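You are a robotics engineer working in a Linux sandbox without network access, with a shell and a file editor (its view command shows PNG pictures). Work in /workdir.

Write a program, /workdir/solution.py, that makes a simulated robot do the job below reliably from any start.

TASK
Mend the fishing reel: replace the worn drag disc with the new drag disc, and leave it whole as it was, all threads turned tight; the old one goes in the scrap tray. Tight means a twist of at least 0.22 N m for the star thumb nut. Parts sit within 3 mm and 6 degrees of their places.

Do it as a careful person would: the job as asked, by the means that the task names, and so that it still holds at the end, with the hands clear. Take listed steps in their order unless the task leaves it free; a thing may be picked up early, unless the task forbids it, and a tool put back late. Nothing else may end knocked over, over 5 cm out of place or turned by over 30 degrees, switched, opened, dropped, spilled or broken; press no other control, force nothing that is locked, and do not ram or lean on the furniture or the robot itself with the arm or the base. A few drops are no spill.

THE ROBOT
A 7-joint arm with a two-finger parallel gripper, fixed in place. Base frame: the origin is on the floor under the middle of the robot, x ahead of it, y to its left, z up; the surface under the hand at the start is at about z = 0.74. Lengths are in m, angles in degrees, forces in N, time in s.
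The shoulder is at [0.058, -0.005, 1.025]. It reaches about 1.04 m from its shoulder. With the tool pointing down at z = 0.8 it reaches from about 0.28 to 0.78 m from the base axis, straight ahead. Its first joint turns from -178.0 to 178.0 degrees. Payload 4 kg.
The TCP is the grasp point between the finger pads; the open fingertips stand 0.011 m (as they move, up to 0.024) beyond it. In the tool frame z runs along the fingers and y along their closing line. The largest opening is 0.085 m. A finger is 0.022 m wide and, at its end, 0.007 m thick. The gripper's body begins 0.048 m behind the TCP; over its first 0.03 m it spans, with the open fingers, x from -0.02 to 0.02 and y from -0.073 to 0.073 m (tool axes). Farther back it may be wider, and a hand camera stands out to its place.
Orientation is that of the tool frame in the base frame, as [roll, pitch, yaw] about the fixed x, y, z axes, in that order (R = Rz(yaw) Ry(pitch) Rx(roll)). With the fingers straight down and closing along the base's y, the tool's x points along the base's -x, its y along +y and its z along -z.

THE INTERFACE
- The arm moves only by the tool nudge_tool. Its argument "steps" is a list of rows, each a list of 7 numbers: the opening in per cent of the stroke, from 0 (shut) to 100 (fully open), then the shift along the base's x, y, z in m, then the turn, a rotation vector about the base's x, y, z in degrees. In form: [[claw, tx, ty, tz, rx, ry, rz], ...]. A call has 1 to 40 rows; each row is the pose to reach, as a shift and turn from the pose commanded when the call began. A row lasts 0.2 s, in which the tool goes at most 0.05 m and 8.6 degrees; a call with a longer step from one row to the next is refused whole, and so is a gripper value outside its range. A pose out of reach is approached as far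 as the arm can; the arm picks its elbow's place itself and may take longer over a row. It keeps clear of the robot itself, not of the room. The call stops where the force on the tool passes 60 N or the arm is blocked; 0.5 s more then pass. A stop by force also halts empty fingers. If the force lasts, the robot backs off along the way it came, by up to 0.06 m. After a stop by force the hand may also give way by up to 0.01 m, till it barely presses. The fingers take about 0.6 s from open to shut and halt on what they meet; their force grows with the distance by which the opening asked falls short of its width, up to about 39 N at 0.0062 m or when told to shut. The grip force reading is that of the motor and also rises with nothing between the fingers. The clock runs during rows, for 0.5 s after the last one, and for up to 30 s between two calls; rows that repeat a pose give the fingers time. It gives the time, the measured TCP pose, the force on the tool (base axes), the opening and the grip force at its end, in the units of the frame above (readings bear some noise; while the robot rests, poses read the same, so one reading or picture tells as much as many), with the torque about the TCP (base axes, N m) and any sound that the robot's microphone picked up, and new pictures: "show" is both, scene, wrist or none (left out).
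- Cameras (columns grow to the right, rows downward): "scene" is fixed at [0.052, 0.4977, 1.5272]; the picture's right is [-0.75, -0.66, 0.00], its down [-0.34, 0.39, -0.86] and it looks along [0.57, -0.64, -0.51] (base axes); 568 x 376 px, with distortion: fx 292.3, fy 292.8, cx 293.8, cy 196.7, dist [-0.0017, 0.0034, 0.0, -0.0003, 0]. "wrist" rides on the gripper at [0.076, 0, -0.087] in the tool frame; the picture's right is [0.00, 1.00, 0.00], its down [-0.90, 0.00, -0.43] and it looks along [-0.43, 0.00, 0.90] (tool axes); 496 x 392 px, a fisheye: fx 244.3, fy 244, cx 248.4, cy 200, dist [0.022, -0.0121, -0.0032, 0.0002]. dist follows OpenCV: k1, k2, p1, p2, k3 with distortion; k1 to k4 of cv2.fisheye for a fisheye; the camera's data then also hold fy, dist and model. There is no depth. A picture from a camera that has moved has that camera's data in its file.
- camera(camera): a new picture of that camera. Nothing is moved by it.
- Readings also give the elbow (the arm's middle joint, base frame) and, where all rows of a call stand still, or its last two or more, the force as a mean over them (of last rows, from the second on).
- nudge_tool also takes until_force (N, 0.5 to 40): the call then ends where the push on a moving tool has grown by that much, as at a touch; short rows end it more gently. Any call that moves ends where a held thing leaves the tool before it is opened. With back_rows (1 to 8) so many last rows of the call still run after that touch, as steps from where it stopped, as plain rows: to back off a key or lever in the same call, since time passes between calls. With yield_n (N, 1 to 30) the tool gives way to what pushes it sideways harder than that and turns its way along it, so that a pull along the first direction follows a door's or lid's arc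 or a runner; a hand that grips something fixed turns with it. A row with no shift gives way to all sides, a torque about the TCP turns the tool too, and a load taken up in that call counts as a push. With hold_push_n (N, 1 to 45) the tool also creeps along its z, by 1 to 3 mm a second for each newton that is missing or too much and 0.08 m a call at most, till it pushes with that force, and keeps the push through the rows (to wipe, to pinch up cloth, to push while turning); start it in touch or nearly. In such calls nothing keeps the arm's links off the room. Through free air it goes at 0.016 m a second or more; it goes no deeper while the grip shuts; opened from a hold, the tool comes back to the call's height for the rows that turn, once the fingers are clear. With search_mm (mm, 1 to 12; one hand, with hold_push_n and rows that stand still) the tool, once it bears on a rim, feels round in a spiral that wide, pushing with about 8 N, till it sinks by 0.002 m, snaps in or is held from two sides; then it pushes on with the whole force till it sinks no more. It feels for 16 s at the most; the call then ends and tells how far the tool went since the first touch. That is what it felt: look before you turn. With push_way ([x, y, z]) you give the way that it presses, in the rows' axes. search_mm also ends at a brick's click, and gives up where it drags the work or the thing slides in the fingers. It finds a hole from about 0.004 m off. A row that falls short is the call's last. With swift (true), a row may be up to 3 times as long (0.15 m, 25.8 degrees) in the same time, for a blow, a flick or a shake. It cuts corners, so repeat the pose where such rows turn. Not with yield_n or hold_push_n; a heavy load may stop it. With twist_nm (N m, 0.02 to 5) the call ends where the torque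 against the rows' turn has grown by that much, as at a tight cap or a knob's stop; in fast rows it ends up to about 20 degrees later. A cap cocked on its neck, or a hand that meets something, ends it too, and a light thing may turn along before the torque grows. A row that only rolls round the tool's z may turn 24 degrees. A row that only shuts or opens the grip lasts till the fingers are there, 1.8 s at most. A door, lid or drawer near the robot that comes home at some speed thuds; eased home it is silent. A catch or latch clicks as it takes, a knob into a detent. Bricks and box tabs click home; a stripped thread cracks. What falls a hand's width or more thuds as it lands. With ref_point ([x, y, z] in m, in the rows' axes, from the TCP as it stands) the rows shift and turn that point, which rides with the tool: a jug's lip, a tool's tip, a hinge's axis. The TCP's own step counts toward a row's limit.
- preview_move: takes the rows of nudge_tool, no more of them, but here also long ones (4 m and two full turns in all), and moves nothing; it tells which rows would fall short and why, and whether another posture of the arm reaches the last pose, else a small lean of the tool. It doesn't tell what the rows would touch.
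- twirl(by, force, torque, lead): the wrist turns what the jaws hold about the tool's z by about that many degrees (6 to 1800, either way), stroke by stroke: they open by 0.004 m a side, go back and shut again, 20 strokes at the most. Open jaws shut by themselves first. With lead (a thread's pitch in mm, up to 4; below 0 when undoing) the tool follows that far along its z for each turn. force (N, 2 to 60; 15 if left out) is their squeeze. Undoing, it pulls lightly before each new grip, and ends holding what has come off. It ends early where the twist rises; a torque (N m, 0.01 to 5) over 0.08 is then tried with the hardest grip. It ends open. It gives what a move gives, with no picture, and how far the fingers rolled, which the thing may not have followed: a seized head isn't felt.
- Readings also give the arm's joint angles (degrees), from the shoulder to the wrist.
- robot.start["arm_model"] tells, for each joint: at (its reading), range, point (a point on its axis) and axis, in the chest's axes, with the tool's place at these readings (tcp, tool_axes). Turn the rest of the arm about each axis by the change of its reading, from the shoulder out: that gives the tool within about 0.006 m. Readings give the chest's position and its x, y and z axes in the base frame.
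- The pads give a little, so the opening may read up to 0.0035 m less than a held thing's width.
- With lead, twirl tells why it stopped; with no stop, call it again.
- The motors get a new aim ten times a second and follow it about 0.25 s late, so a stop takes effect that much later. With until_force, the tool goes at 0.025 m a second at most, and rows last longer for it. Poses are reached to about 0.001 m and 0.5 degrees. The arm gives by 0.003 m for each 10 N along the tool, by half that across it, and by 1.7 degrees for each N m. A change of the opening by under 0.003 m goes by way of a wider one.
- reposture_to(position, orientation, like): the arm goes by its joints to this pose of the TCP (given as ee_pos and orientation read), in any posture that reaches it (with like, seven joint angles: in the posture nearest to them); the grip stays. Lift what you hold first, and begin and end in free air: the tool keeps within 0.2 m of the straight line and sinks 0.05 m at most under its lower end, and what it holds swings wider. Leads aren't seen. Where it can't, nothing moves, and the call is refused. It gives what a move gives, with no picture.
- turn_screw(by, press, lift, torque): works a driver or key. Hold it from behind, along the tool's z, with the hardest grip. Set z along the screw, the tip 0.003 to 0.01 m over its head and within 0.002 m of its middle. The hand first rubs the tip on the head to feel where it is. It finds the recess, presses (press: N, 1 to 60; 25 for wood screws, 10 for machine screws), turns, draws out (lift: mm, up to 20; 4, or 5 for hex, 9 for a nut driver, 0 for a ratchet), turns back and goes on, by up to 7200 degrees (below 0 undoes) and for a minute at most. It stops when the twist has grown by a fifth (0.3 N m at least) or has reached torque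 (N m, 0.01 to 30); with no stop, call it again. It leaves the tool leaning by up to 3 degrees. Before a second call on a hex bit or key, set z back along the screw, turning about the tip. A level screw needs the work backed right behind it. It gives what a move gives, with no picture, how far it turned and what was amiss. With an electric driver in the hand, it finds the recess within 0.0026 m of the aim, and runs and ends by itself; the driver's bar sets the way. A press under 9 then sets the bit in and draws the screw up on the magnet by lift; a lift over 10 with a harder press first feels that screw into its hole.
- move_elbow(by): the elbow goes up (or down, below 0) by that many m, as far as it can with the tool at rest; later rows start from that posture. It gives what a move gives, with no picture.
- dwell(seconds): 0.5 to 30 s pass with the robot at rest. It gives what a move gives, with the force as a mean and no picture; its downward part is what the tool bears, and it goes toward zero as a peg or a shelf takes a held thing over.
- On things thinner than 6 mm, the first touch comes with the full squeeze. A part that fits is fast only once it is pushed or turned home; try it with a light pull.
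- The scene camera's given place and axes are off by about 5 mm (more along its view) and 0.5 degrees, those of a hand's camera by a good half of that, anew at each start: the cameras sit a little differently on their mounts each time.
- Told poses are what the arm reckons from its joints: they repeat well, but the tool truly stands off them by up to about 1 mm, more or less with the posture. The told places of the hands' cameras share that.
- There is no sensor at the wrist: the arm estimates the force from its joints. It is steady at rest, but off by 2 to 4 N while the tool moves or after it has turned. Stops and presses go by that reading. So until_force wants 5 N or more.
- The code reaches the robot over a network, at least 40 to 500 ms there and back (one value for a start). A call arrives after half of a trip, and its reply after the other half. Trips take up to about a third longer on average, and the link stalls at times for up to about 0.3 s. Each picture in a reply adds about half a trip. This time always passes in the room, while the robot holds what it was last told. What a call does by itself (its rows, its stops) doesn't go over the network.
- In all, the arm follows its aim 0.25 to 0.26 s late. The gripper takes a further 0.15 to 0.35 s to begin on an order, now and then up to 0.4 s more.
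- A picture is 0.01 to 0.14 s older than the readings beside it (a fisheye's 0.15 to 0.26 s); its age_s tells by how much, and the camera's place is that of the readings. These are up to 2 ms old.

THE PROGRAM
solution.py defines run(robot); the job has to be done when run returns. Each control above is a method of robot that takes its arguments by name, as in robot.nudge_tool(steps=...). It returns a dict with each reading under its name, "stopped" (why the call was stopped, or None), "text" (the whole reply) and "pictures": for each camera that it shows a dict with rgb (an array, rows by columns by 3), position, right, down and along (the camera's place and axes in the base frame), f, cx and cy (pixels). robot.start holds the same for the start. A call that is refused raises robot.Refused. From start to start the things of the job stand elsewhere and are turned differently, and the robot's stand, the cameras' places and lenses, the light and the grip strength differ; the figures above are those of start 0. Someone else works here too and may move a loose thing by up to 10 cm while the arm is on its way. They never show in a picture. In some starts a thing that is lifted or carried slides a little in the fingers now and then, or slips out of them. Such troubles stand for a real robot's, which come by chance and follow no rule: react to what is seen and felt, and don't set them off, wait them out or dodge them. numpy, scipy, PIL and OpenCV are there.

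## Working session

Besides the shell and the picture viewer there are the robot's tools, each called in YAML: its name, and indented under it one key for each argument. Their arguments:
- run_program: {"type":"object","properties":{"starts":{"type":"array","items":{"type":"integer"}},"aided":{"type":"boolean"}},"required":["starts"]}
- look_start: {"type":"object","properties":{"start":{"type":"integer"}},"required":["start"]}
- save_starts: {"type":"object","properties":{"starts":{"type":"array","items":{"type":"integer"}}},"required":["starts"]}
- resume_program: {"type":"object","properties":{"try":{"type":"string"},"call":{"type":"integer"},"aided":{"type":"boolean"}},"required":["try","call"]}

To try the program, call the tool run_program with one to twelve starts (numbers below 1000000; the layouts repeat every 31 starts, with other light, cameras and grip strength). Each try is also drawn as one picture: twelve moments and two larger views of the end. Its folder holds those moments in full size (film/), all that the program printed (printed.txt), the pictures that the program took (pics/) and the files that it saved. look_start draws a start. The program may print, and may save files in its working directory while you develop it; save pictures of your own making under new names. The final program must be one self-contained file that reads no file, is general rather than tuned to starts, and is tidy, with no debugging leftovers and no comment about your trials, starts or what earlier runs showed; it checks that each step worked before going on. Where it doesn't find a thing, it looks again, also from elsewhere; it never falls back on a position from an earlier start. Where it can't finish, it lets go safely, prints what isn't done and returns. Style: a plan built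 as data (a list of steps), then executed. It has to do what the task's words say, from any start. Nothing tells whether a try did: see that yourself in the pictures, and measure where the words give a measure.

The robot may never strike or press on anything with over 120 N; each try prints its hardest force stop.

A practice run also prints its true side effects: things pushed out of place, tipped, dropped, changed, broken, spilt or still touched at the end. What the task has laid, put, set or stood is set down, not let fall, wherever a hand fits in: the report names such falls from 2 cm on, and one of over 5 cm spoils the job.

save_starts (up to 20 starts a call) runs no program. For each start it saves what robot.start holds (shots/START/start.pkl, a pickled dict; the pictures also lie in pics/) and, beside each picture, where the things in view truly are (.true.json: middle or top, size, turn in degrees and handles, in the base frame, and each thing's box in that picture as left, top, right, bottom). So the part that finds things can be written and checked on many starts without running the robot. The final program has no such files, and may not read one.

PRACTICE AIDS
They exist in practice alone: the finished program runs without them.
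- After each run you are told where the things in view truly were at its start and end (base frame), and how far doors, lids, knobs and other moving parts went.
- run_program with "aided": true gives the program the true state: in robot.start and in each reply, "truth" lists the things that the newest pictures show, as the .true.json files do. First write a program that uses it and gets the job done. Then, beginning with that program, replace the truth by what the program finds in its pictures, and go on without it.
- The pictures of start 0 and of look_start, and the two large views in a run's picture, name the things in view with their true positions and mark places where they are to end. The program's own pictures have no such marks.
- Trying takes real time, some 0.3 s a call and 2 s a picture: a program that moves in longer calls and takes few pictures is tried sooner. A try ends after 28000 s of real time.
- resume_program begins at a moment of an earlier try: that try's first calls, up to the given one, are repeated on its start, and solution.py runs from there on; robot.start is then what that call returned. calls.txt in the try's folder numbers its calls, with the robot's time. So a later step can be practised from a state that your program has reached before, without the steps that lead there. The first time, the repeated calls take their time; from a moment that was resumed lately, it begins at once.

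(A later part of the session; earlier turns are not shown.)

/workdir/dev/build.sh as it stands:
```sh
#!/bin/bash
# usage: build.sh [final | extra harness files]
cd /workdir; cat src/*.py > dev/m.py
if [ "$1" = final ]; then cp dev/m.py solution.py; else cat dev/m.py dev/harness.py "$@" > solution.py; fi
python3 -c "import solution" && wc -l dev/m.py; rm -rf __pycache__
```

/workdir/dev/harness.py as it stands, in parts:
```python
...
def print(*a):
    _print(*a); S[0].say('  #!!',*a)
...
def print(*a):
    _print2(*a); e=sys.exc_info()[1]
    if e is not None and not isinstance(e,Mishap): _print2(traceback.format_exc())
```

```bash
cd /workdir; grep -n -B12 -A3 TWIST runs/027_start6/log.txt | cut -c1-190; grep -m3 "grip_nut" runs/027_start6/log.txt | cut -c1-150; grep -m1 -A6 "grip_nut>close_on" runs/027_start6/log.txt | cut -c1-150; echo; grep -B25 -A12 "fingers missed" runs/027_start18/log.txt | cut -c1-190
```

```text
627-406 tighten_nut>screw_down [0.5236, 0.4814, 0.8571] [-179.7, 0.2, -36.0] F [5.9, -3.9, 3.1] T 0.16 g 0.0432 j 47 59 4 44 -4 76 -80 
628-407 tighten_nut>screw_down [0.5235, 0.4814, 0.8571] [-179.7, 0.2, -45.0] F [3.6, -1.3, 2.2] T -0.04 g 0.0432 j 48 59 6 45 -5 76 -88 
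629-408 tighten_nut>screw_down [0.5224, 0.4824, 0.8556] [-179.8, 0.2, -45.0] F [0.8, -0.2, 0.4] T -0.03 g 0.0601 j 48 59 6 45 -5 76 -89 
630-409 tighten_nut>grip_nut [0.5227, 0.4822, 0.8561] [179.8, 0.0, 127.1] F [-2.1, 2.4, -0.8] T -0.09 g 0.0601 j 38 62 -27 44 24 78 71 
631-410 tighten_nut>grip_nut [0.5223, 0.4821, 0.8567] [-179.9, 0.2, 135.2] F [-3.6, 2.3, -0.9] T 0.02 g 0.0601 j 38 62 -28 43 25 79 78 
632-411 grip_nut>close_on [0.5226, 0.4822, 0.8568] [-179.9, 0.2, 135.0] F [-2.5, 1.7, -1.1] T -0.15 g 0.0432 j 38 62 -28 43 25 79 78 
633-  closed star thumb nut pulled [0.07 0.12 0.3 ] 0.0432
634-412 tighten_nut>screw_down [0.5229, 0.482, 0.8565] [-179.7, 0.1, 83.2] F [1.8, -1.8, 2.7] T -0.2 g 0.0432 j 40 61 -19 43 16 78 30 ['stopped in row 13: the torque grew by the amount asked
635-413 tighten_nut>screw_down [0.5228, 0.482, 0.8565] [-179.8, 0.1, 81.3] F [3.2, -1.1, 1.5] T 0.49 g 0.0432 j 40 61 -18 43 16 78 28 
636-414 tighten_nut>screw_down [0.5228, 0.482, 0.8565] [-179.9, 0.1, 78.6] F [4.1, -1.8, 2.1] T 0.54 g 0.0432 j 40 61 -18 43 16 78 26 
637-415 tighten_nut>screw_down [0.5228, 0.482, 0.8565] [-179.9, 0.1, 75.3] F [2.8, -0.5, 0.3] T 0.51 g 0.0432 j 41 61 -17 43 15 78 23 
638-416 tighten_nut>screw_down [0.5229, 0.482, 0.8564] [-179.8, 0.1, 74.6] F [1.8, 0.3, 0.6] T 0.08 g 0.0601 j 41 61 -17 43 15 78 22 
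639:  #!! TWIST [0.49, 0.54, 0.51] 0.43 0.41 0.0432 0.833 True
640-417 tighten_nut>release [0.5229, 0.482, 0.8565] [-179.8, 0.1, 74.6] F [1.9, -0.5, 0.8] T 0.06 g 0.0601 j 41 61 -17 43 15 78 22 
641-418 tighten_nut>release [0.5229, 0.482, 0.877] [-179.9, 0.0, 74.6] F [1.9, -1.5, 0.1] T 0.11 g 0.0601 j 41 60 -17 41 15 80 22 
642-419 check_seated>rise [0.5229, 0.4824, 0.8949] [-179.8, 0.1, 74.6] F [1.8, -0.8, 0.3] T 0.09 g 0.0601 j 41 59 -17 39 15 83 23 
112 grip_nut>travel [0.5227, 0.4822, 0.8947] [179.9, 0.2, -44.2] F [-1.0, -0.9, 0.0] T -0.14 g 0.0603 j 44 58 -6 40 5 82 -92 
113 unscrew>grip_nut [0.5227, 0.4824, 0.8568] [179.9, 0.2, -44.2] F [0.6, 0.0, -1.0] T 0.13 g 0.0603 j 44 60 -6 44 5 77 -92 
114 grip_nut>close_on [0.5229, 0.482, 0.8563] [-179.8, -0.2, -44.2] F [-0.1, 0.1, -0.2] T 0.1 g 0.0437 j 44 60 -6 44 5 76 -93 
114 grip_nut>close_on [0.5229, 0.482, 0.8563] [-179.8, -0.2, -44.2] F [-0.1, 0.1, -0.2] T 0.1 g 0.0437 j 44 60 -6 44 5 76 -93 
  closed star thumb nut pulled [-0.3  -0.39 -0.2 ] 0.0437
115 pick_up>unscrew [0.5227, 0.482, 0.8569] [-180.0, -0.2, 128.3] F [-3.3, 0.1, -2.4] T 0.02 g 0.0437 j 35 64 -38 43 34 81 68 
116 pick_up>unscrew [0.5227, 0.482, 0.8569] [-180.0, -0.2, 136.0] F [-2.8, 1.2, -0.9] T 0.08 g 0.0437 j 35 64 -39 43 35 81 76 
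117 pick_up>unscrew [0.5227, 0.482, 0.8569] [-180.0, -0.2, 135.9] F [-3.2, 2.1, -7.3] T 0.12 g 0.0437 j 35 64 -39 43 35 81 76 
118 pick_up>unscrew [0.5228, 0.4821, 0.8572] [-180.0, -0.2, 135.9] F [-3.1, -0.4, -2.3] T -0.01 g 0.0601 j 35 64 -39 43 34 81 76 
119 unscrew>grip_nut [0.5222, 0.4825, 0.8577] [-179.8, 0.1, -36.4] F [0.1, 0.2, -1.2] T -0.29 g 0.0601 j 44 60 -8 44 7 76 -85 

322 look_from>travel [0.544, -0.0512, 0.9498] [180.0, 0.0, -0.2] F [-0.6, -2.5, 0.9] T 0.0 g 0.0852 j -33 36 -46 85 27 70 -17 
323 PIC lose>search>follow_leads>matches>look_round>look_from
     overlap pressure plate 0.98 [ 560.24 -131.01  824.  ] 3
     contrast 1.53
     overlap pressure plate 0.15 [496.36 -68.38 752.  ] 74
     overlap pressure plate 0.98 [ 560.24 -131.01  824.  ] 3
     contrast 1.53
  # found pressure plate at [ 559.86 -131.01  826.5 ] tilt 0 err [-1.14 -0.01 -0.  ] true tilt 0 dyaw 30
  #!! LOSE pressure plate calls 7 [ 0.   0.  86.5] True
  # grasp star thumb nut [431.5  -15.12 764.    29.8    0.     0.  ] pitch 0.0 True 0.016
324 aim_at>travel [0.4975, 0.0225, 0.8951] [180.0, 0.1, -150.4] F [-1.3, -0.1, 2.1] T 0.27 g 0.0591 j -3 27 -8 101 5 52 -158 
325 PIC tighten_nut>put_on>hold_square>pick_up>aim_at>confirm
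     overlap star thumb nut 0.78 [432.25 -14.38 746.  ] 0
  # confirm d=1.1 star thumb nut at [432.25 -14.38 746.  ] tilt 0 err [ 0.25 -0.38  0.  ] true tilt 0 dyaw 0
  # grasp star thumb nut [432.25 -14.38 764.    29.8    0.     0.  ] pitch 0.0 True 0.016
326 aim_at>travel [0.4328, -0.0143, 0.8952] [-179.9, 0.2, -150.4] F [0.8, 0.8, 1.3] T 0.13 g 0.0591 j -8 20 -7 113 3 46 -151 
327 aim_at>travel [0.4324, -0.0139, 0.8292] [179.9, -0.2, -150.3] F [-2.0, 1.4, 3.1] T 0.18 g 0.0591 j -8 28 -7 118 6 35 -154 
328 PIC tighten_nut>put_on>hold_square>pick_up>aim_at>confirm
     overlap star thumb nut 0.84 [433. -14. 746.] 0
  # confirm d=0.8 star thumb nut at [433. -14. 746.] tilt 0 err [1. 0. 0.] true tilt 0 dyaw 0
329 hold_square>pick_up [0.4321, -0.0146, 0.7837] [179.9, -0.2, -150.3] F [-2.0, 0.7, 2.9] T 0.14 g 0.0591 j -6 34 -5 120 6 27 -154 
330 hold_square>pick_up [0.4323, -0.0142, 0.7637] [180.0, -0.1, -150.3] F [0.8, -1.1, 1.0] T -0.01 g 0.0591 j -5 37 -4 120 6 23 -154 
331 pick_up>close_on [0.4321, -0.0147, 0.7646] [180.0, -0.1, -150.3] F [1.9, -2.2, 2.1] T 0.0 g 0.0 j -5 37 -4 120 6 23 -154 
332 abandon>release [0.4321, -0.0141, 0.7633] [-180.0, 0.0, -150.0] F [-0.1, -0.8, -1.0] T 0.01 g 0.0591 j -5 37 -4 120 6 23 -154 
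333 abandon>release [0.4323, -0.0146, 0.7836] [-180.0, 0.0, -150.0] F [-0.5, -1.0, -1.8] T -0.06 g 0.0591 j -7 34 -6 120 7 26 -155 
  #!! Trouble in the step 'put the star thumb nut back and turn it tight': the fingers missed the star thumb nut
334 look_from>travel [0.4324, -0.0138, 0.8403] [-180.0, 0.0, -150.0] F [1.4, -0.9, -2.6] T 0.04 g 0.0591 j -7 26 -7 117 5 37 -153 
335 look_from>travel [0.4159, -0.0946, 0.8397] [179.9, 0.0, -0.3] F [1.6, -1.6, -3.3] T -0.2 g 0.0852 j -49 36 -48 117 38 45 -23 
336 PIC tighten_nut>put_on>search>follow_leads>matches>look_round>look_from
337 look_from>travel [0.346, -0.0148, 0.8398] [179.9, 0.0, -0.3] F [1.1, -3.3, -2.0] T -0.15 g 0.0852 j -41 28 -50 131 37 36 -37 
338 PIC tighten_nut>put_on>search>follow_leads>matches>look_round>look_from
339 look_from>travel [0.4167, 0.066, 0.8397] [179.9, 0.0, -0.3] F [0.5, -1.9, -4.8] T -0.22 g 0.0852 j -23 35 -48 118 38 44 -48 
340 PIC tighten_nut>put_on>search>follow_leads>matches>look_round>look_from
     overlap star thumb nut 0.69 [523.37  -7.   747.  ] 1
     contrast 1.0
341 look_from>travel [0.6042, 0.0005, 0.8399] [-179.9, 0.3, 106.7] F [-0.6, -1.9, -0.5] T -0.02 g 0.0852 j -31 62 -67 81 58 75 67 
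342 PIC tighten_nut>put_on>search>follow_leads>matches>look_round>look_from
343 look_from>travel [0.6045, -0.0002, 0.8954] [179.8, -0.1, 106.2] F [0.7, -1.6, -2.5] T -0.09 g 0.0852 j -31 58 -69 77 54 80 69 
```

```bash
cd /workdir; cat > solution.py <<'EOF'
def run(robot):
    def n(g,a,k=1):
        r=robot.nudge_tool(steps=[[g,0,0,0,0,0,a]]*k); return r
    def say(t,r): print(t,r['orientation'][2],'T',r['ft_torque'][2],'gap',r['finger_gap'],[l for l in r['text'].split('\n') if 'heard' in l])
    say('shut',n(0,0,2))
    for i in range(10):
        for _ in range(2): r=n(0,2)
        o=n(60,0,2); print('undo',4*(i+1),'yaw',r['orientation'][2],'felt',round(r['ft_torque'][2]-o['ft_torque'][2],2),'sprung',round((r['orientation'][2]-o['orientation'][2])/1.7,2)); n(0,0,2)
    for i in range(13):
        for _ in range(2): r=n(0,-2)
        o=n(60,0,2); print('do',4*(i+1),'yaw',r['orientation'][2],'felt',round(r['ft_torque'][2]-o['ft_torque'][2],2),'sprung',round((r['orientation'][2]-o['orientation'][2])/1.7,2),r['finger_gap']); n(0,0,2)
EOF
```

```text
(no output)
```

resume_program:
  try: "027_start6"
  call: 416

```text
start 6: the program ran to its end; ended at 1083 s after 93 calls; force stops 0; side effects: reel star is still touched; picture: runs/028_start6/film.png
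truly, at the start (base frame, m): reel spool middle [0.523, 0.481, 0.799], turned -45.0 degrees; new drag disc middle [0.378, 0.596, 0.744], turned -16.0 degrees; pressure plate middle [0.523, 0.481, 0.826], turned -45.0 degrees; star thumb nut middle [0.523, 0.481, 0.839], turned -45.0 degrees; spindle cap middle [0.523, 0.481, 0.856], turned -45.0 degrees; worn drag disc middle [0.523, 0.481, 0.815], turned -45.0 degrees; reel scrap top [0.6, 0.318, 0.744], turned -67.0 degrees; scrap tray middle [0.6, 0.318, 0.751], turned -67.0 degrees
truly, at the end (base frame, m): reel spool middle [0.523, 0.481, 0.799], turned -45.0 degrees; new drag disc middle [0.523, 0.482, 0.815], turned -16.0 degrees; pressure plate middle [0.523, 0.482, 0.826], turned -45.0 degrees; star thumb nut middle [0.523, 0.481, 0.839], turned -114.0 degrees; spindle cap middle [0.412, 0.384, 0.747], turned -45.0 degrees; worn drag disc middle [0.602, 0.319, 0.748], turned -45.0 degrees; reel scrap top [0.6, 0.318, 0.744], turned -67.0 degrees; scrap tray middle [0.6, 0.318, 0.751], turned -67.0 degrees; reel leaflet middle [0.787, 0.531, 0.873], turned -63.0 degrees; mosquito coil middle [0.24, 0.813, 0.778], turned -45.0 degrees; coil pin middle [0.184, 0.757, 0.768], turned -45.0 degrees; coil rest middle [0.215, 0.789, 0.761], turned -45.0 degrees
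shut 74.7 T -0.07 gap 0.0437 []
undo 4 yaw 77.8 felt -0.56 sprung -0.53
undo 8 yaw 82.1 felt -0.26 sprung -0.41
undo 12 yaw 86.4 felt -0.19 sprung -0.06
undo 16 yaw 90.4 felt -0.14 sprung -0.06
undo 20 yaw 94.2 felt -0.17 sprung -0.18
undo 24 yaw 98.4 felt -0.15 sprung -0.18
undo 28 yaw 102.4 felt -0.1 sprung -0.29
undo 32 yaw 106.7 felt -0.06 sprung 0.0
undo 36 yaw 110.4 felt -0.06 sprung -0.24
undo 40 yaw 114.7 felt -0.08 sprung 0.0
do 4 yaw 110.9 felt 0.07 sprung 0.0 0.0437
do 8 yaw 107.0 felt 0.08 sprung 0.12 0.0437
do 12 yaw 102.9 felt 0.1 sprung 0.06 0.0432
do 16 yaw 99.0 felt 0.07 sprung 0.06 0.0432
do 20 yaw 95.2 felt 0.16 sprung 0.35 0.0432
do 24 yaw 91.3 felt 0.28 sprung 0.35 0.0432
do 28 yaw 87.4 felt 0.3 sprung 0.35 0.0432
do 32 yaw 83.5 felt 0.16 sprung 0.41 0.0437
do 36 yaw 79.4 felt 0.36 sprung 0.47 0.0437
do 40 yaw 75.6 felt 0.56 sprung 0.47 0.0437
do 44 yaw 71.5 felt 0.46 sprung 0.41 0.0437
do 48 yaw 67.9 felt 0.59 sprung 0.76 0.0437
do 52 yaw 64.0 felt 0.66 sprung 0.82 0.0439
```

resume_program:
  try: "027_start6"
  call: 113

```text
start 6: the program ran to its end; ended at 341 s after 93 calls; force stops 0; side effects: reel star is still touched; picture: runs/029_start6/film.png
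truly, at the start (base frame, m): reel spool middle [0.523, 0.481, 0.799], turned -45.0 degrees; new drag disc middle [0.378, 0.596, 0.744], turned -16.0 degrees; pressure plate middle [0.523, 0.481, 0.826], turned -45.0 degrees; star thumb nut middle [0.523, 0.481, 0.839], turned -45.0 degrees; spindle cap middle [0.523, 0.481, 0.856], turned -45.0 degrees; worn drag disc middle [0.523, 0.481, 0.815], turned -45.0 degrees; reel scrap top [0.6, 0.318, 0.744], turned -67.0 degrees; scrap tray middle [0.6, 0.318, 0.751], turned -67.0 degrees
truly, at the end (base frame, m): reel spool middle [0.523, 0.481, 0.799], turned -45.0 degrees; new drag disc middle [0.378, 0.596, 0.744], turned -16.0 degrees; pressure plate middle [0.523, 0.481, 0.826], turned -45.0 degrees; star thumb nut middle [0.523, 0.481, 0.839], turned -56.0 degrees; spindle cap middle [0.412, 0.384, 0.747], turned -45.0 degrees; worn drag disc middle [0.523, 0.481, 0.815], turned -45.0 degrees; reel scrap top [0.6, 0.318, 0.744], turned -67.0 degrees; scrap tray middle [0.6, 0.318, 0.751], turned -67.0 degrees; reel leaflet middle [0.787, 0.531, 0.873], turned -63.0 degrees; mosquito coil middle [0.24, 0.813, 0.778], turned -45.0 degrees; coil pin middle [0.184, 0.757, 0.768], turned -45.0 degrees; coil rest middle [0.215, 0.789, 0.761], turned -45.0 degrees
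shut -44.2 T 0.05 gap 0.0437 []
undo 4 yaw -40.3 felt -0.09 sprung 0.0
undo 8 yaw -36.5 felt 0.06 sprung -0.29
undo 12 yaw -32.2 felt 0.02 sprung 0.0
undo 16 yaw -28.4 felt -0.03 sprung 0.0
undo 20 yaw -24.4 felt 0.01 sprung 0.0
undo 24 yaw -20.4 felt -0.16 sprung -0.29
undo 28 yaw -16.3 felt -0.02 sprung 0.0
undo 32 yaw -12.2 felt 0.03 sprung 0.0
undo 36 yaw -8.1 felt -0.03 sprung -0.06
undo 40 yaw -4.1 felt 0.03 sprung 0.0
do 4 yaw -7.9 felt 0.06 sprung 0.29 0.0432
do 8 yaw -12.0 felt -0.01 sprung 0.0 0.0432
do 12 yaw -15.9 felt 0.01 sprung 0.0 0.0432
do 16 yaw -20.1 felt 0.03 sprung 0.06 0.0432
do 20 yaw -24.3 felt 0.06 sprung 0.0 0.0432
do 24 yaw -28.0 felt -0.06 sprung 0.0 0.0432
do 28 yaw -32.0 felt 0.0 sprung 0.0 0.0432
do 32 yaw -35.9 felt 0.08 sprung 0.06 0.0432
do 36 yaw -39.8 felt 0.08 sprung 0.29 0.0432
do 40 yaw -43.9 felt 0.15 sprung 0.0 0.0432
do 44 yaw -47.7 felt 0.09 sprung 0.35 0.0432
do 48 yaw -51.9 felt 0.22 sprung 0.0 0.0432
do 52 yaw -55.6 felt 0.12 sprung 0.41 0.0432
```

```bash
cd /workdir; dev/build.sh; df -h . | tail -1; du -sh runs
```

```text
1488 dev/m.py
/dev/vda        252G  9.8G   72G  12% /
8.3G	runs
```

run_program:
  starts: [100,101,102,103,104,105,106,107,108,109,110,111]
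  aided: true

```text
start 100: the program ran to its end; ended at 854 s after 381 calls; force stops 0; side effects: none; picture: runs/030_start100/film.png
truly, at the start (base frame, m): reel spool middle [0.629, 0.375, 0.799], turned -45.0 degrees; new drag disc middle [0.487, 0.453, 0.744], turned 65.0 degrees; pressure plate middle [0.629, 0.375, 0.826], turned -45.0 degrees; star thumb nut middle [0.629, 0.375, 0.839], turned -45.0 degrees; spindle cap middle [0.629, 0.375, 0.856], turned -45.0 degrees; reel scrap top [0.686, 0.165, 0.744], turned -50.0 degrees
truly, at the end (base frame, m): reel spool middle [0.629, 0.375, 0.799], turned -45.0 degrees; new drag disc middle [0.629, 0.375, 0.815], turned 65.0 degrees; pressure plate middle [0.63, 0.375, 0.826], turned -46.0 degrees; star thumb nut middle [0.629, 0.375, 0.839], turned 1.0 degrees; spindle cap middle [0.629, 0.375, 0.856], turned -45.0 degrees; worn drag disc middle [0.688, 0.167, 0.748], turned -45.0 degrees; reel scrap top [0.686, 0.165, 0.744], turned -50.0 degrees; scrap tray middle [0.686, 0.165, 0.751], turned -50.0 degrees
TWIST [0.35, 0.34, 0.39] 0.54 0.76 0.0437 0.833 True
The reel is mended, and the worn disc lies in the scrap tray.
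cpu 19 calls 381 clock 853.5

start 101: the program ran to its end; ended at 1024 s after 487 calls; force stops 0; side effects: none; picture: runs/030_start101/film.png
truly, at the start (base frame, m): reel spool middle [0.23, 0.61, 0.799], turned 0.0 degrees; new drag disc middle [0.217, 0.421, 0.744], turned -95.0 degrees; pressure plate middle [0.23, 0.61, 0.826], turned 0.0 degrees; star thumb nut middle [0.23, 0.61, 0.839], turned 0.0 degrees; spindle cap middle [0.23, 0.61, 0.856], turned 0.0 degrees; reel scrap top [0.448, 0.684, 0.744], turned -5.0 degrees; coil pin middle [-0.205, 0.565, 0.768], turned 0.0 degrees; coil rest middle [-0.205, 0.61, 0.761], turned 0.0 degrees; mosquito coil middle [-0.205, 0.645, 0.778], turned 0.0 degrees
truly, at the end (base frame, m): reel spool middle [0.23, 0.61, 0.799], turned 0.0 degrees; new drag disc middle [0.23, 0.61, 0.815], turned -97.0 degrees; pressure plate middle [0.23, 0.61, 0.826], turned 0.0 degrees; star thumb nut middle [0.23, 0.61, 0.839], turned -67.0 degrees; spindle cap middle [0.23, 0.61, 0.856], turned 0.0 degrees; worn drag disc middle [0.449, 0.686, 0.748], turned 0.0 degrees; reel scrap top [0.448, 0.684, 0.744], turned -5.0 degrees; scrap tray middle [0.448, 0.684, 0.751], turned -5.0 degrees; reel leaflet middle [0.345, 0.871, 0.873], turned 5.0 degrees
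Trouble in the step 'put the new drag disc on': the fingers missed the new drag disc
TWIST [0.4, 0.45, 0.31] 0.09 -0.06 0.0432 0.8395 False
TWIST [0.44, 0.34, 0.28] 0.1 0.0 0.0432 0.8368 False
TWIST [0.26, 0.35, 0.49] -0.1 0.0 0.0432 0.8364 False
TWIST [0.44, 0.44, 0.44] 0.04 0.06 0.0432 0.8333 False
TWIST [0.45, 0.23, 0.28] 0.07 0.0 0.0432 0.833 False
TWIST [0.57, 0.56, 0.53] 0.21 0.29 0.0432 0.833 False
TWIST [0.67, 0.68, 0.94] 0.6 0.53 0.0435 0.833 True
The reel is mended, and the worn disc lies in the scrap tray.
cpu 27 calls 487 clock 1024.0

start 102: the program ran to its end; ended at 948 s after 410 calls; force stops 0; side effects: none; picture: runs/030_start102/film.png
truly, at the start (base frame, m): reel spool middle [0.559, 0.375, 0.799], turned -45.0 degrees; new drag disc middle [0.453, 0.445, 0.744], turned 173.0 degrees; pressure plate middle [0.559, 0.375, 0.826], turned -45.0 degrees; star thumb nut middle [0.559, 0.375, 0.839], turned -45.0 degrees; spindle cap middle [0.559, 0.375, 0.856], turned -45.0 degrees; worn drag disc middle [0.559, 0.375, 0.815], turned -45.0 degrees; reel scrap top [0.712, 0.207, 0.744], turned -8.0 degrees
truly, at the end (base frame, m): reel spool middle [0.559, 0.375, 0.799], turned -45.0 degrees; new drag disc middle [0.559, 0.374, 0.815], turned -157.0 degrees; pressure plate middle [0.559, 0.374, 0.826], turned -45.0 degrees; star thumb nut middle [0.559, 0.375, 0.839], turned -114.0 degrees; spindle cap middle [0.559, 0.375, 0.856], turned -46.0 degrees; worn drag disc middle [0.714, 0.208, 0.748], turned -30.0 degrees; reel scrap top [0.712, 0.207, 0.744], turned -8.0 degrees; scrap tray middle [0.712, 0.207, 0.751], turned -8.0 degrees; reel leaflet middle [0.801, 0.444, 0.873], turned -39.0 degrees
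TWIST [0.54, 0.49, 0.56] 0.61 0.82 0.0436 0.833 True
The reel is mended, and the worn disc lies in the scrap tray.
cpu 23 calls 410 clock 947.9

start 103: the program ran to its end; ended at 926 s after 401 calls; force stops 0; side effects: none; picture: runs/030_start103/film.png
truly, at the start (base frame, m): reel spool middle [0.56, -0.23, 0.799], turned -90.0 degrees; new drag disc middle [0.395, -0.3, 0.744], turned -51.0 degrees; pressure plate middle [0.56, -0.23, 0.826], turned -90.0 degrees; star thumb nut middle [0.56, -0.23, 0.839], turned -90.0 degrees; spindle cap middle [0.56, -0.23, 0.856], turned -90.0 degrees; worn drag disc middle [0.56, -0.23, 0.815], turned -90.0 degrees; reel scrap top [0.513, -0.417, 0.744], turned -87.0 degrees; coil pin middle [0.515, 0.205, 0.768], turned -90.0 degrees; mosquito coil middle [0.595, 0.205, 0.778], turned -90.0 degrees; coil rest middle [0.56, 0.205, 0.761], turned -90.0 degrees
truly, at the end (base frame, m): reel spool middle [0.56, -0.23, 0.799], turned -90.0 degrees; new drag disc middle [0.56, -0.23, 0.815], turned -51.0 degrees; pressure plate middle [0.56, -0.229, 0.826], turned -98.0 degrees; star thumb nut middle [0.56, -0.23, 0.839], turned -158.0 degrees; spindle cap middle [0.56, -0.23, 0.856], turned -90.0 degrees; worn drag disc middle [0.515, -0.417, 0.748], turned -90.0 degrees; reel scrap top [0.513, -0.417, 0.744], turned -87.0 degrees; scrap tray middle [0.513, -0.417, 0.751], turned -87.0 degrees
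Trouble in the step 'put the pressure plate back': the pressure plate slipped out of the fingers
TWIST [0.59, 0.77, 0.85] 0.65 0.76 0.0436 0.833 True
The reel is mended, and the worn disc lies in the scrap tray.
cpu 21 calls 401 clock 926.2

start 104: the program ran to its end; ended at 1712 s after 1033 calls; force stops 0; side effects: none; picture: runs/030_start104/film.png
truly, at the start (base frame, m): reel spool middle [0.18, 0.61, 0.799], turned 0.0 degrees; new drag disc middle [0.16, 0.524, 0.744], turned -57.0 degrees; pressure plate middle [0.18, 0.61, 0.826], turned 0.0 degrees; star thumb nut middle [0.18, 0.61, 0.839], turned 0.0 degrees; spindle cap middle [0.18, 0.61, 0.856], turned 0.0 degrees; worn drag disc middle [0.18, 0.61, 0.815], turned 0.0 degrees; reel scrap top [0.349, 0.48, 0.744], turned 13.0 degrees; scrap tray middle [0.349, 0.48, 0.751], turned 13.0 degrees
truly, at the end (base frame, m): reel spool middle [0.18, 0.61, 0.799], turned 0.0 degrees; new drag disc middle [0.212, 0.435, 0.744], turned -60.0 degrees; pressure plate middle [0.034, 0.687, 0.746], turned 60.0 degrees; star thumb nut middle [0.291, 0.559, 0.746], turned 133.0 degrees; spindle cap middle [0.339, 0.608, 0.747], turned 0.0 degrees; worn drag disc middle [0.349, 0.482, 0.748], turned 0.0 degrees; reel scrap top [0.349, 0.48, 0.744], turned 13.0 degrees; coil pin middle [-0.255, 0.565, 0.768], turned 0.0 degrees; mosquito coil middle [-0.255, 0.645, 0.778], turned 0.0 degrees; coil rest middle [-0.255, 0.61, 0.761], turned 0.0 degrees; burner dish middle [-0.43, 0.61, 0.756], turned 0.0 degrees
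Trouble in the step 'put the new drag disc on': there was no room to grip the new drag disc
Trouble in the step 'put the new drag disc on': the fingers missed the new drag disc
Trouble in the step 'put the new drag disc on': the new drag disc was not found
Trouble in the step 'put the new drag disc on': the new drag disc was not found
Trouble in the step 'put the new drag disc on': the new drag disc was not found
Trouble in the step 'put the new drag disc on': the new drag disc was not found
Trouble in the step 'put the new drag disc on': the new drag disc was not found
Trouble in the step 'put the new drag disc on': the new drag disc was not found
Not done: put the new drag disc on; put the pressure plate back; put the star thumb nut back and turn it tight; put the spindle cap back and press it home; see that the worn drag disc still lies in the scrap tray; take the hand away
cpu 132 calls 1033 clock 1711.8

start 105: the program ran to its end; ended at 854 s after 413 calls; force stops 0; side effects: none; picture: runs/030_start105/film.png
truly, at the start (base frame, m): reel spool middle [0.61, -0.08, 0.799], turned -90.0 degrees; new drag disc middle [0.504, -0.025, 0.744], turned 15.0 degrees; pressure plate middle [0.61, -0.08, 0.826], turned -90.0 degrees; star thumb nut middle [0.61, -0.08, 0.839], turned -90.0 degrees; spindle cap middle [0.61, -0.08, 0.856], turned -90.0 degrees; worn drag disc middle [0.61, -0.08, 0.815], turned -90.0 degrees; reel scrap top [0.465, -0.199, 0.744], turned -105.0 degrees; scrap tray middle [0.465, -0.199, 0.751], turned -105.0 degrees
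truly, at the end (base frame, m): reel spool middle [0.61, -0.08, 0.799], turned -90.0 degrees; new drag disc middle [0.61, -0.081, 0.815], turned 14.0 degrees; pressure plate middle [0.609, -0.081, 0.826], turned -90.0 degrees; star thumb nut middle [0.61, -0.08, 0.839], turned -89.0 degrees; spindle cap middle [0.61, -0.08, 0.856], turned -90.0 degrees; worn drag disc middle [0.467, -0.199, 0.748], turned -90.0 degrees; reel scrap top [0.465, -0.199, 0.744], turned -105.0 degrees; scrap tray middle [0.465, -0.199, 0.751], turned -105.0 degrees
TWIST [0.46, 0.54, 0.76] 0.38 0.65 0.0431 0.833 True
The reel is mended, and the worn disc lies in the scrap tray.
cpu 18 calls 413 clock 854.3

start 106: the program ran to its end; ended at 793 s after 403 calls; force stops 0; side effects: none; picture: runs/030_start106/film.png
truly, at the start (base frame, m): reel spool middle [0.56, -0.03, 0.799], turned -90.0 degrees; new drag disc middle [0.58, 0.135, 0.744], turned 148.0 degrees; pressure plate middle [0.56, -0.03, 0.826], turned -90.0 degrees; star thumb nut middle [0.56, -0.03, 0.839], turned -90.0 degrees; spindle cap middle [0.56, -0.03, 0.856], turned -90.0 degrees; worn drag disc middle [0.56, -0.03, 0.815], turned -90.0 degrees; reel scrap top [0.456, -0.239, 0.744], turned -72.0 degrees; scrap tray middle [0.456, -0.239, 0.751], turned -72.0 degrees
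truly, at the end (base frame, m): reel spool middle [0.56, -0.03, 0.799], turned -90.0 degrees; new drag disc middle [0.561, -0.03, 0.815], turned 146.0 degrees; pressure plate middle [0.56, -0.03, 0.826], turned -96.0 degrees; star thumb nut middle [0.56, -0.03, 0.839], turned -161.0 degrees; spindle cap middle [0.56, -0.03, 0.856], turned -100.0 degrees; worn drag disc middle [0.458, -0.239, 0.748], turned -114.0 degrees; reel scrap top [0.456, -0.239, 0.744], turned -72.0 degrees; scrap tray middle [0.456, -0.239, 0.751], turned -72.0 degrees
Trouble in the step 'lift the pressure plate off and set it aside': the pressure plate slipped out of the fingers
TWIST [0.55, 0.6, 0.56] 0.67 0.94 0.044 0.833 True
The reel is mended, and the worn disc lies in the scrap tray.
cpu 23 calls 403 clock 792.6

start 107: the program ran to its end; ended at 1568 s after 944 calls; force stops 0; side effects: none; picture: runs/030_start107/film.png
truly, at the start (base frame, m): reel spool middle [0.558, 0.375, 0.799], turned -45.0 degrees; new drag disc middle [0.376, 0.468, 0.744], turned 4.0 degrees; pressure plate middle [0.558, 0.375, 0.826], turned -45.0 degrees; star thumb nut middle [0.558, 0.375, 0.839], turned -45.0 degrees; spindle cap middle [0.558, 0.375, 0.856], turned -45.0 degrees; worn drag disc middle [0.558, 0.375, 0.815], turned -45.0 degrees; reel scrap top [0.574, 0.175, 0.744], turned -71.0 degrees
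truly, at the end (base frame, m): reel spool middle [0.558, 0.375, 0.799], turned -45.0 degrees; new drag disc middle [0.558, 0.374, 0.815], turned -11.0 degrees; pressure plate middle [0.559, 0.375, 0.826], turned -45.0 degrees; star thumb nut middle [0.558, 0.375, 0.839], turned -55.0 degrees; spindle cap middle [0.558, 0.375, 0.856], turned -46.0 degrees; worn drag disc middle [0.576, 0.177, 0.748], turned -45.0 degrees; reel scrap top [0.574, 0.175, 0.744], turned -71.0 degrees; scrap tray middle [0.574, 0.175, 0.751], turned -71.0 degrees
Trouble in the step 'find the new drag disc': the new drag disc was not found
Trouble in the step 'find the new drag disc': the new drag disc was not found
Trouble in the step 'find the new drag disc': the new drag disc was not found
Trouble in the step 'put the new drag disc on': the new drag disc is not where it should be
Trouble in the step 'put the new drag disc on': the new drag disc was not found
Trouble in the step 'put the new drag disc on': the new drag disc was not found
Trouble in the step 'put the new drag disc on': the new drag disc was not found
Trouble in the step 'put the new drag disc on': the new drag disc was not found
Trouble in the step 'put the pressure plate back': the pressure plate is not where it should be
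TWIST [0.3, 0.61, 0.57] 0.68 0.65 0.0437 0.833 True
The reel is mended, and the worn disc lies in the scrap tray.
cpu 103 calls 944 clock 1567.7

start 108: the program ran to its end; ended at 839 s after 385 calls; force stops 0; side effects: none; picture: runs/030_start108/film.png
truly, at the start (base frame, m): reel spool middle [0.558, 0.375, 0.799], turned -45.0 degrees; new drag disc middle [0.421, 0.343, 0.744], turned -28.0 degrees; pressure plate middle [0.558, 0.375, 0.826], turned -45.0 degrees; star thumb nut middle [0.558, 0.375, 0.839], turned -45.0 degrees; spindle cap middle [0.558, 0.375, 0.856], turned -45.0 degrees; worn drag disc middle [0.558, 0.375, 0.815], turned -45.0 degrees; reel scrap top [0.533, 0.204, 0.744], turned -82.0 degrees; scrap tray middle [0.533, 0.204, 0.751], turned -82.0 degrees
truly, at the end (base frame, m): reel spool middle [0.558, 0.375, 0.799], turned -45.0 degrees; new drag disc middle [0.558, 0.375, 0.815], turned -28.0 degrees; pressure plate middle [0.559, 0.375, 0.826], turned -45.0 degrees; star thumb nut middle [0.558, 0.375, 0.839], turned -52.0 degrees; spindle cap middle [0.558, 0.375, 0.856], turned -45.0 degrees; worn drag disc middle [0.534, 0.205, 0.748], turned -60.0 degrees; reel scrap top [0.533, 0.204, 0.744], turned -82.0 degrees; scrap tray middle [0.533, 0.204, 0.751], turned -82.0 degrees
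TWIST [0.7, 0.32, 0.37] 0.29 0.71 0.0432 0.833 True
The reel is mended, and the worn disc lies in the scrap tray.
cpu 20 calls 385 clock 838.5

start 109: the program ran to its end; ended at 1088 s after 476 calls; force stops 0; side effects: none; picture: runs/030_start109/film.png
truly, at the start (base frame, m): reel spool middle [0.523, 0.41, 0.799], turned -45.0 degrees; new drag disc middle [0.461, 0.546, 0.744], turned -34.0 degrees; pressure plate middle [0.523, 0.41, 0.826], turned -45.0 degrees; star thumb nut middle [0.523, 0.41, 0.839], turned -45.0 degrees; spindle cap middle [0.523, 0.41, 0.856], turned -45.0 degrees; worn drag disc middle [0.523, 0.41, 0.815], turned -45.0 degrees; reel scrap top [0.505, 0.225, 0.744], turned -28.0 degrees
truly, at the end (base frame, m): reel spool middle [0.523, 0.41, 0.799], turned -45.0 degrees; new drag disc middle [0.523, 0.411, 0.815], turned -33.0 degrees; pressure plate middle [0.523, 0.411, 0.826], turned -46.0 degrees; star thumb nut middle [0.523, 0.41, 0.839], turned -112.0 degrees; spindle cap middle [0.523, 0.41, 0.856], turned -44.0 degrees; worn drag disc middle [0.507, 0.227, 0.748], turned -45.0 degrees; reel scrap top [0.505, 0.225, 0.744], turned -28.0 degrees; scrap tray middle [0.505, 0.225, 0.751], turned -28.0 degrees
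TWIST [0.41, 0.39, 0.4] -0.04 0.0 0.0432 0.8392 False
TWIST [0.54, 0.5, 0.49] 0.06 0.0 0.0432 0.8386 False
TWIST [0.48, 0.51, 0.56] 0.04 0.0 0.0432 0.838 False
TWIST [0.47, 0.49, 0.46] 0.05 0.0 0.0432 0.8375 False
TWIST [0.44, 0.52, 0.53] -0.01 0.29 0.0432 0.8368 False
TWIST [0.55, 0.57, 0.56] 0.05 0.0 0.0432 0.8361 False
TWIST [0.48, 0.43, 0.41] 0.05 0.0 0.0432 0.8356 False
TWIST [0.52, 0.37, 0.59] -0.11 0.0 0.0432 0.835 False
TWIST [0.51, 0.43, 0.41] -0.01 0.29 0.0432 0.8344 False
TWIST [0.43, 0.35, 0.53] -0.11 0.0 0.0432 0.8338 False
TWIST [0.56, 0.47, 0.41] 0.1 0.0 0.0432 0.8333 False
TWIST [0.43, 0.52, 0.75] 0.12 0.41 0.0432 0.833 False
TWIST [0.59, 0.55, 0.58] 0.55 0.76 0.0432 0.833 True
The reel is mended, and the worn disc lies in the scrap tray.
cpu 22 calls 476 clock 1087.8

start 110: the program ran to its end; ended at 804 s after 402 calls; force stops 0; side effects: none; picture: runs/030_start110/film.png
truly, at the start (base frame, m): reel spool middle [0.71, -0.13, 0.799], turned -90.0 degrees; new drag disc middle [0.637, 0.0, 0.744], turned -151.0 degrees; pressure plate middle [0.71, -0.13, 0.826], turned -90.0 degrees; star thumb nut middle [0.71, -0.13, 0.839], turned -90.0 degrees; spindle cap middle [0.71, -0.13, 0.856], turned -90.0 degrees; worn drag disc middle [0.71, -0.13, 0.815], turned -90.0 degrees; reel scrap top [0.577, -0.201, 0.744], turned -66.0 degrees
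truly, at the end (base frame, m): reel spool middle [0.71, -0.13, 0.799], turned -90.0 degrees; new drag disc middle [0.71, -0.13, 0.815], turned -151.0 degrees; pressure plate middle [0.71, -0.13, 0.826], turned -90.0 degrees; star thumb nut middle [0.71, -0.13, 0.839], turned 146.0 degrees; spindle cap middle [0.71, -0.13, 0.856], turned -90.0 degrees; worn drag disc middle [0.579, -0.2, 0.748], turned -90.0 degrees; reel scrap top [0.577, -0.201, 0.744], turned -66.0 degrees; scrap tray middle [0.577, -0.201, 0.751], turned -66.0 degrees
Trouble in the step 'put the star thumb nut back and turn it tight': the fingers missed the star thumb nut
TWIST [0.47, 0.54, 0.59] 0.52 0.65 0.0432 0.833 True
The reel is mended, and the worn disc lies in the scrap tray.
cpu 23 calls 402 clock 804.1

start 111: the program ran to its end; ended at 868 s after 456 calls; force stops 0; side effects: none; picture: runs/030_start111/film.png
truly, at the start (base frame, m): reel spool middle [0.56, -0.13, 0.799], turned -90.0 degrees; new drag disc middle [0.635, -0.019, 0.744], turned 33.0 degrees; pressure plate middle [0.56, -0.13, 0.826], turned -90.0 degrees; star thumb nut middle [0.56, -0.13, 0.839], turned -90.0 degrees; spindle cap middle [0.56, -0.13, 0.856], turned -90.0 degrees; worn drag disc middle [0.56, -0.13, 0.815], turned -90.0 degrees; reel scrap top [0.487, -0.291, 0.744], turned -118.0 degrees; scrap tray middle [0.487, -0.291, 0.751], turned -118.0 degrees
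truly, at the end (base frame, m): reel spool middle [0.56, -0.13, 0.799], turned -90.0 degrees; new drag disc middle [0.559, -0.13, 0.815], turned -35.0 degrees; pressure plate middle [0.561, -0.13, 0.826], turned -87.0 degrees; star thumb nut middle [0.56, -0.13, 0.839], turned -100.0 degrees; spindle cap middle [0.56, -0.13, 0.856], turned -91.0 degrees; worn drag disc middle [0.488, -0.291, 0.748], turned -89.0 degrees; reel scrap top [0.487, -0.291, 0.744], turned -118.0 degrees; scrap tray middle [0.487, -0.291, 0.751], turned -118.0 degrees
Trouble in the step 'lift the pressure plate off and set it aside': the pressure plate slipped out of the fingers
Trouble in the step 'put the pressure plate back': the fingers missed the pressure plate
TWIST [0.62, 0.76, 0.89] 0.7 0.77 0.0435 0.833 True
The reel is mended, and the worn disc lies in the scrap tray.
cpu 28 calls 456 clock 867.9
```

```bash
cd /workdir; for r in 104 107; do echo == $r; grep -A1 "overlap new drag\|#!!\|# found new\|# grasp new" runs/030_start$r/log.txt | grep "overlap new\|contrast\|#" | awk '/overlap/{printf "%s",$0; getline x; if (x ~ /contrast/) print x; else {print ""; print x}; next}{print}' | awk '!/overlap/ || $5>0.7' | cut -c1-140 | head -50; done
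```

```text
== 104
     overlap new drag disc 0.96 [159.93 524.32 747.17] 16     contrast 1.3
     overlap new drag disc 0.97 [159.8  524.82 744.5 ] 7     contrast 1.3
     overlap new drag disc 0.97 [159.8  524.82 744.5 ] 7     contrast 1.3
  # found new drag disc at [159.93 525.2  744.5 ] tilt 0 err [-0.07  1.2   0.  ] true tilt 0 dyaw 27
  # grasp spindle cap [179.5  609.82 875.5  269.83   0.     0.  ] pitch 0.0 True 0.016
  #!! Trouble in the step 'put the new drag disc on': there was no room to grip the new drag disc
     overlap new drag disc 0.96 [154.18 505.95 743.33] 29     contrast 1.42
     overlap new drag disc 0.96 [154.18 505.95 743.33] 29     contrast 1.42
  # found new drag disc at [154.05 506.07 744.5 ] tilt 0 err [-0.95  2.07  0.  ] true tilt 0 dyaw 27
  # grasp new drag disc [152.52 511.87 765.   284.83   0.     0.  ] pitch 0.0 False 0.016
  #!! Trouble in the step 'put the new drag disc on': the fingers missed the new drag disc
     overlap new drag disc 0.8 [211.43 434.32 745.  ] 10     contrast 0.82
     overlap new drag disc 0.81 [210.55 433.2  735.  ] 11     contrast 1.15
     overlap new drag disc 0.71 [212.18 799.2  763.  ] 15     contrast 0.36
     overlap new drag disc 0.73 [-235.13  624.99  767.17] 86     contrast 0.8
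     overlap new drag disc 0.73 [-232.88  664.49  762.5 ] 98     contrast 0.86
     overlap new drag disc 0.76 [-260.    588.86  745.67] 56     contrast 0.44
     overlap new drag disc 0.74 [-237.38  669.86  762.33] 99     contrast 0.84
     overlap new drag disc 0.74 [-237.38  669.86  762.33] 99     contrast 0.84
     contrast 0.15
     overlap new drag disc 0.72 [-256.82  595.24  758.  ] 28     contrast 0.42
     overlap new drag disc 0.83 [-254.69  589.74  766.  ] 40     contrast 0.64
     overlap new drag disc 0.74 [-237.82  620.74  766.17] 77     contrast 0.84
     overlap new drag disc 0.75 [209.31 797.57 764.83] 35     contrast 0.73
     overlap new drag disc 0.74 [205.43 794.57 772.  ] 34     contrast 0.73
     overlap new drag disc 0.72 [120.18 684.2  756.5 ] 84     contrast 0.7
     overlap new drag disc 0.74 [205.43 794.57 772.  ] 34     contrast 0.73
     overlap new drag disc 0.75 [209.31 797.57 764.83] 35     contrast 0.73
     overlap new drag disc 0.78 [209.93 794.95 769.  ] 33     contrast 0.68
     overlap new drag disc 0.76 [208.93 794.45 770.5 ] 34     contrast 0.64
     overlap new drag disc 0.71 [-260.57  597.86  762.5 ] 35     contrast 0.41
     overlap new drag disc 0.74 [-259.44  601.86  755.83] 37     contrast 0.46
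  #!! Trouble in the step 'put the new drag disc on': the new drag disc was not found
     overlap new drag disc 0.79 [211.43 435.7  741.5 ] 67     contrast 0.82
     contrast 0.53
     overlap new drag disc 0.71 [-234.13  625.36  768.  ] 87     contrast 0.79
     overlap new drag disc 0.72 [-233.75  665.86  764.  ] 85     contrast 0.89
     overlap new drag disc 0.82 [-254.63  590.11  764.5 ] 66     contrast 0.71
     overlap new drag disc 0.75 [-259.75  590.86  752.  ] 52     contrast 0.46
     overlap new drag disc 0.74 [-237.38  669.86  762.  ] 99     contrast 0.87
     overlap new drag disc 0.74 [-237.38  669.86  762.  ] 99     contrast 0.87
     overlap new drag disc 0.74 [-235.25  669.36  762.5 ] 100     contrast 0.94
     overlap new drag disc 0.84 [-257.63  587.74  754.  ] 74     contrast 0.66
     overlap new drag disc 0.72 [-254.38  600.86  767.33] 165     contrast 0.46
     overlap new drag disc 0.72 [-254.38  600.86  767.33] 165     contrast 0.46
     overlap new drag disc 0.73 [-240.38  618.99  769.17] 79     contrast 0.82
     overlap new drag disc 0.73 [-240.38  618.99  769.17] 79     contrast 0.82
     contrast 0.19
     overlap new drag disc 0.74 [-259.82  593.86  753.  ] 20     contrast 0.43
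     overlap new drag disc 0.83 [-258.07  586.74  757.  ] 34     contrast 0.65
== 107
     overlap new drag disc 0.78 [374.81 466.61 744.83] 21     contrast 1.13
     overlap new drag disc 0.88 [375.58 467.62 746.83] 24
     contrast 1.15
     overlap new drag disc 0.9 [375.81 469.77 751.  ] 23     contrast 1.14
  #!! Trouble in the step 'find the new drag disc': the new drag disc was not found
     overlap new drag disc 0.89 [374.56 466.61 744.  ] 21     contrast 1.16
     overlap new drag disc 0.93 [374.56 466.86 743.  ] 26     contrast 1.19
     overlap new drag disc 0.93 [374.56 466.86 743.  ] 26     contrast 1.19
     overlap new drag disc 0.87 [375.58 467.49 746.5 ] 25     contrast 1.12
     overlap new drag disc 0.91 [375.69 469.02 749.17] 20     contrast 1.26
     overlap new drag disc 0.83 [374.29 466.88 745.  ] 17
     contrast 0.99
  #!! Trouble in the step 'find the new drag disc': the new drag disc was not found
     overlap new drag disc 0.78 [376.38 466.82 744.  ] 21     contrast 0.79
     overlap new drag disc 0.88 [375.06 466.36 744.83] 23     contrast 1.15
     overlap new drag disc 0.88 [375.58 468.74 749.  ] 23     contrast 1.24
     overlap new drag disc 0.89 [375.81 471.27 752.17] 24
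     contrast 1.11
     overlap new drag disc 0.77 [372.31 472.64 752.  ] 15     contrast 0.79
  #!! Trouble in the step 'find the new drag disc': the new drag disc was not found
     overlap new drag disc 0.85 [372.19 466.61 741.  ] 24     contrast 1.08
     overlap new drag disc 0.93 [375.06 466.61 744.33] 25     contrast 1.21
     overlap new drag disc 0.93 [375.06 466.61 744.33] 25     contrast 1.21
  # found new drag disc at [375.19 466.99 744.5 ] tilt 0 err [-0.81 -1.01  0.  ] true tilt 0 dyaw -19
  # grasp spindle cap [557.69 374.11 875.5  225.18   0.     0.  ] pitch 0.0 True 0.016
  # grasp new drag disc [375.19 466.99 765.   225.18   0.     0.  ] pitch 0.0 True 0.016
  #!! Trouble in the step 'put the new drag disc on': the new drag disc is not where it should be
     overlap new drag disc 0.77 [374.11 467.81 742.  ] 20
     contrast 0.84
     overlap new drag disc 0.77 [375.76 466.82 745.  ] 22     contrast 0.76
     overlap new drag disc 0.86 [372.19 466.61 741.  ] 22     contrast 1.14
     overlap new drag disc 0.9 [376.21 466.87 745.83] 22     contrast 1.23
     overlap new drag disc 0.9 [374.17 467.88 741.  ] 21     contrast 1.17
     overlap new drag disc 0.9 [375.81 469.77 750.  ] 22     contrast 1.17
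     overlap new drag disc 0.8 [374.17 467.01 745.33] 12
     contrast 1.03
  #!! Trouble in the step 'put the new drag disc on': the new drag disc was not found
     overlap new drag disc 0.76 [374.51 466.82 747.  ] 20     contrast 0.82
     overlap new drag disc 0.89 [374.19 466.74 744.  ] 22
     contrast 1.16
     overlap new drag disc 0.9 [376.33 465.87 745.  ] 20     contrast 1.27
     overlap new drag disc 0.76 [374.04 468.01 740.5 ] 24     contrast 1.08
     overlap new drag disc 0.92 [375.69 468.77 748.5 ] 20     contrast 1.27
  #!! Trouble in the step 'put the new drag disc on': the new drag disc was not found
     overlap new drag disc 0.75 [375.19 466.86 744.  ] 29     contrast 1.15
     overlap new drag disc 0.75 [375.19 466.86 744.  ] 29     contrast 1.15
     overlap new drag disc 0.76 [374.36 467.43 742.17] 19     contrast 0.85
     overlap new drag disc 0.84 [375.19 465.86 745.  ] 24     contrast 1.08
     overlap new drag disc 0.89 [376.33 465.87 744.  ] 23     contrast 1.22
     overlap new drag disc 0.94 [374.29 467.63 743.5 ] 12     contrast 1.13
```

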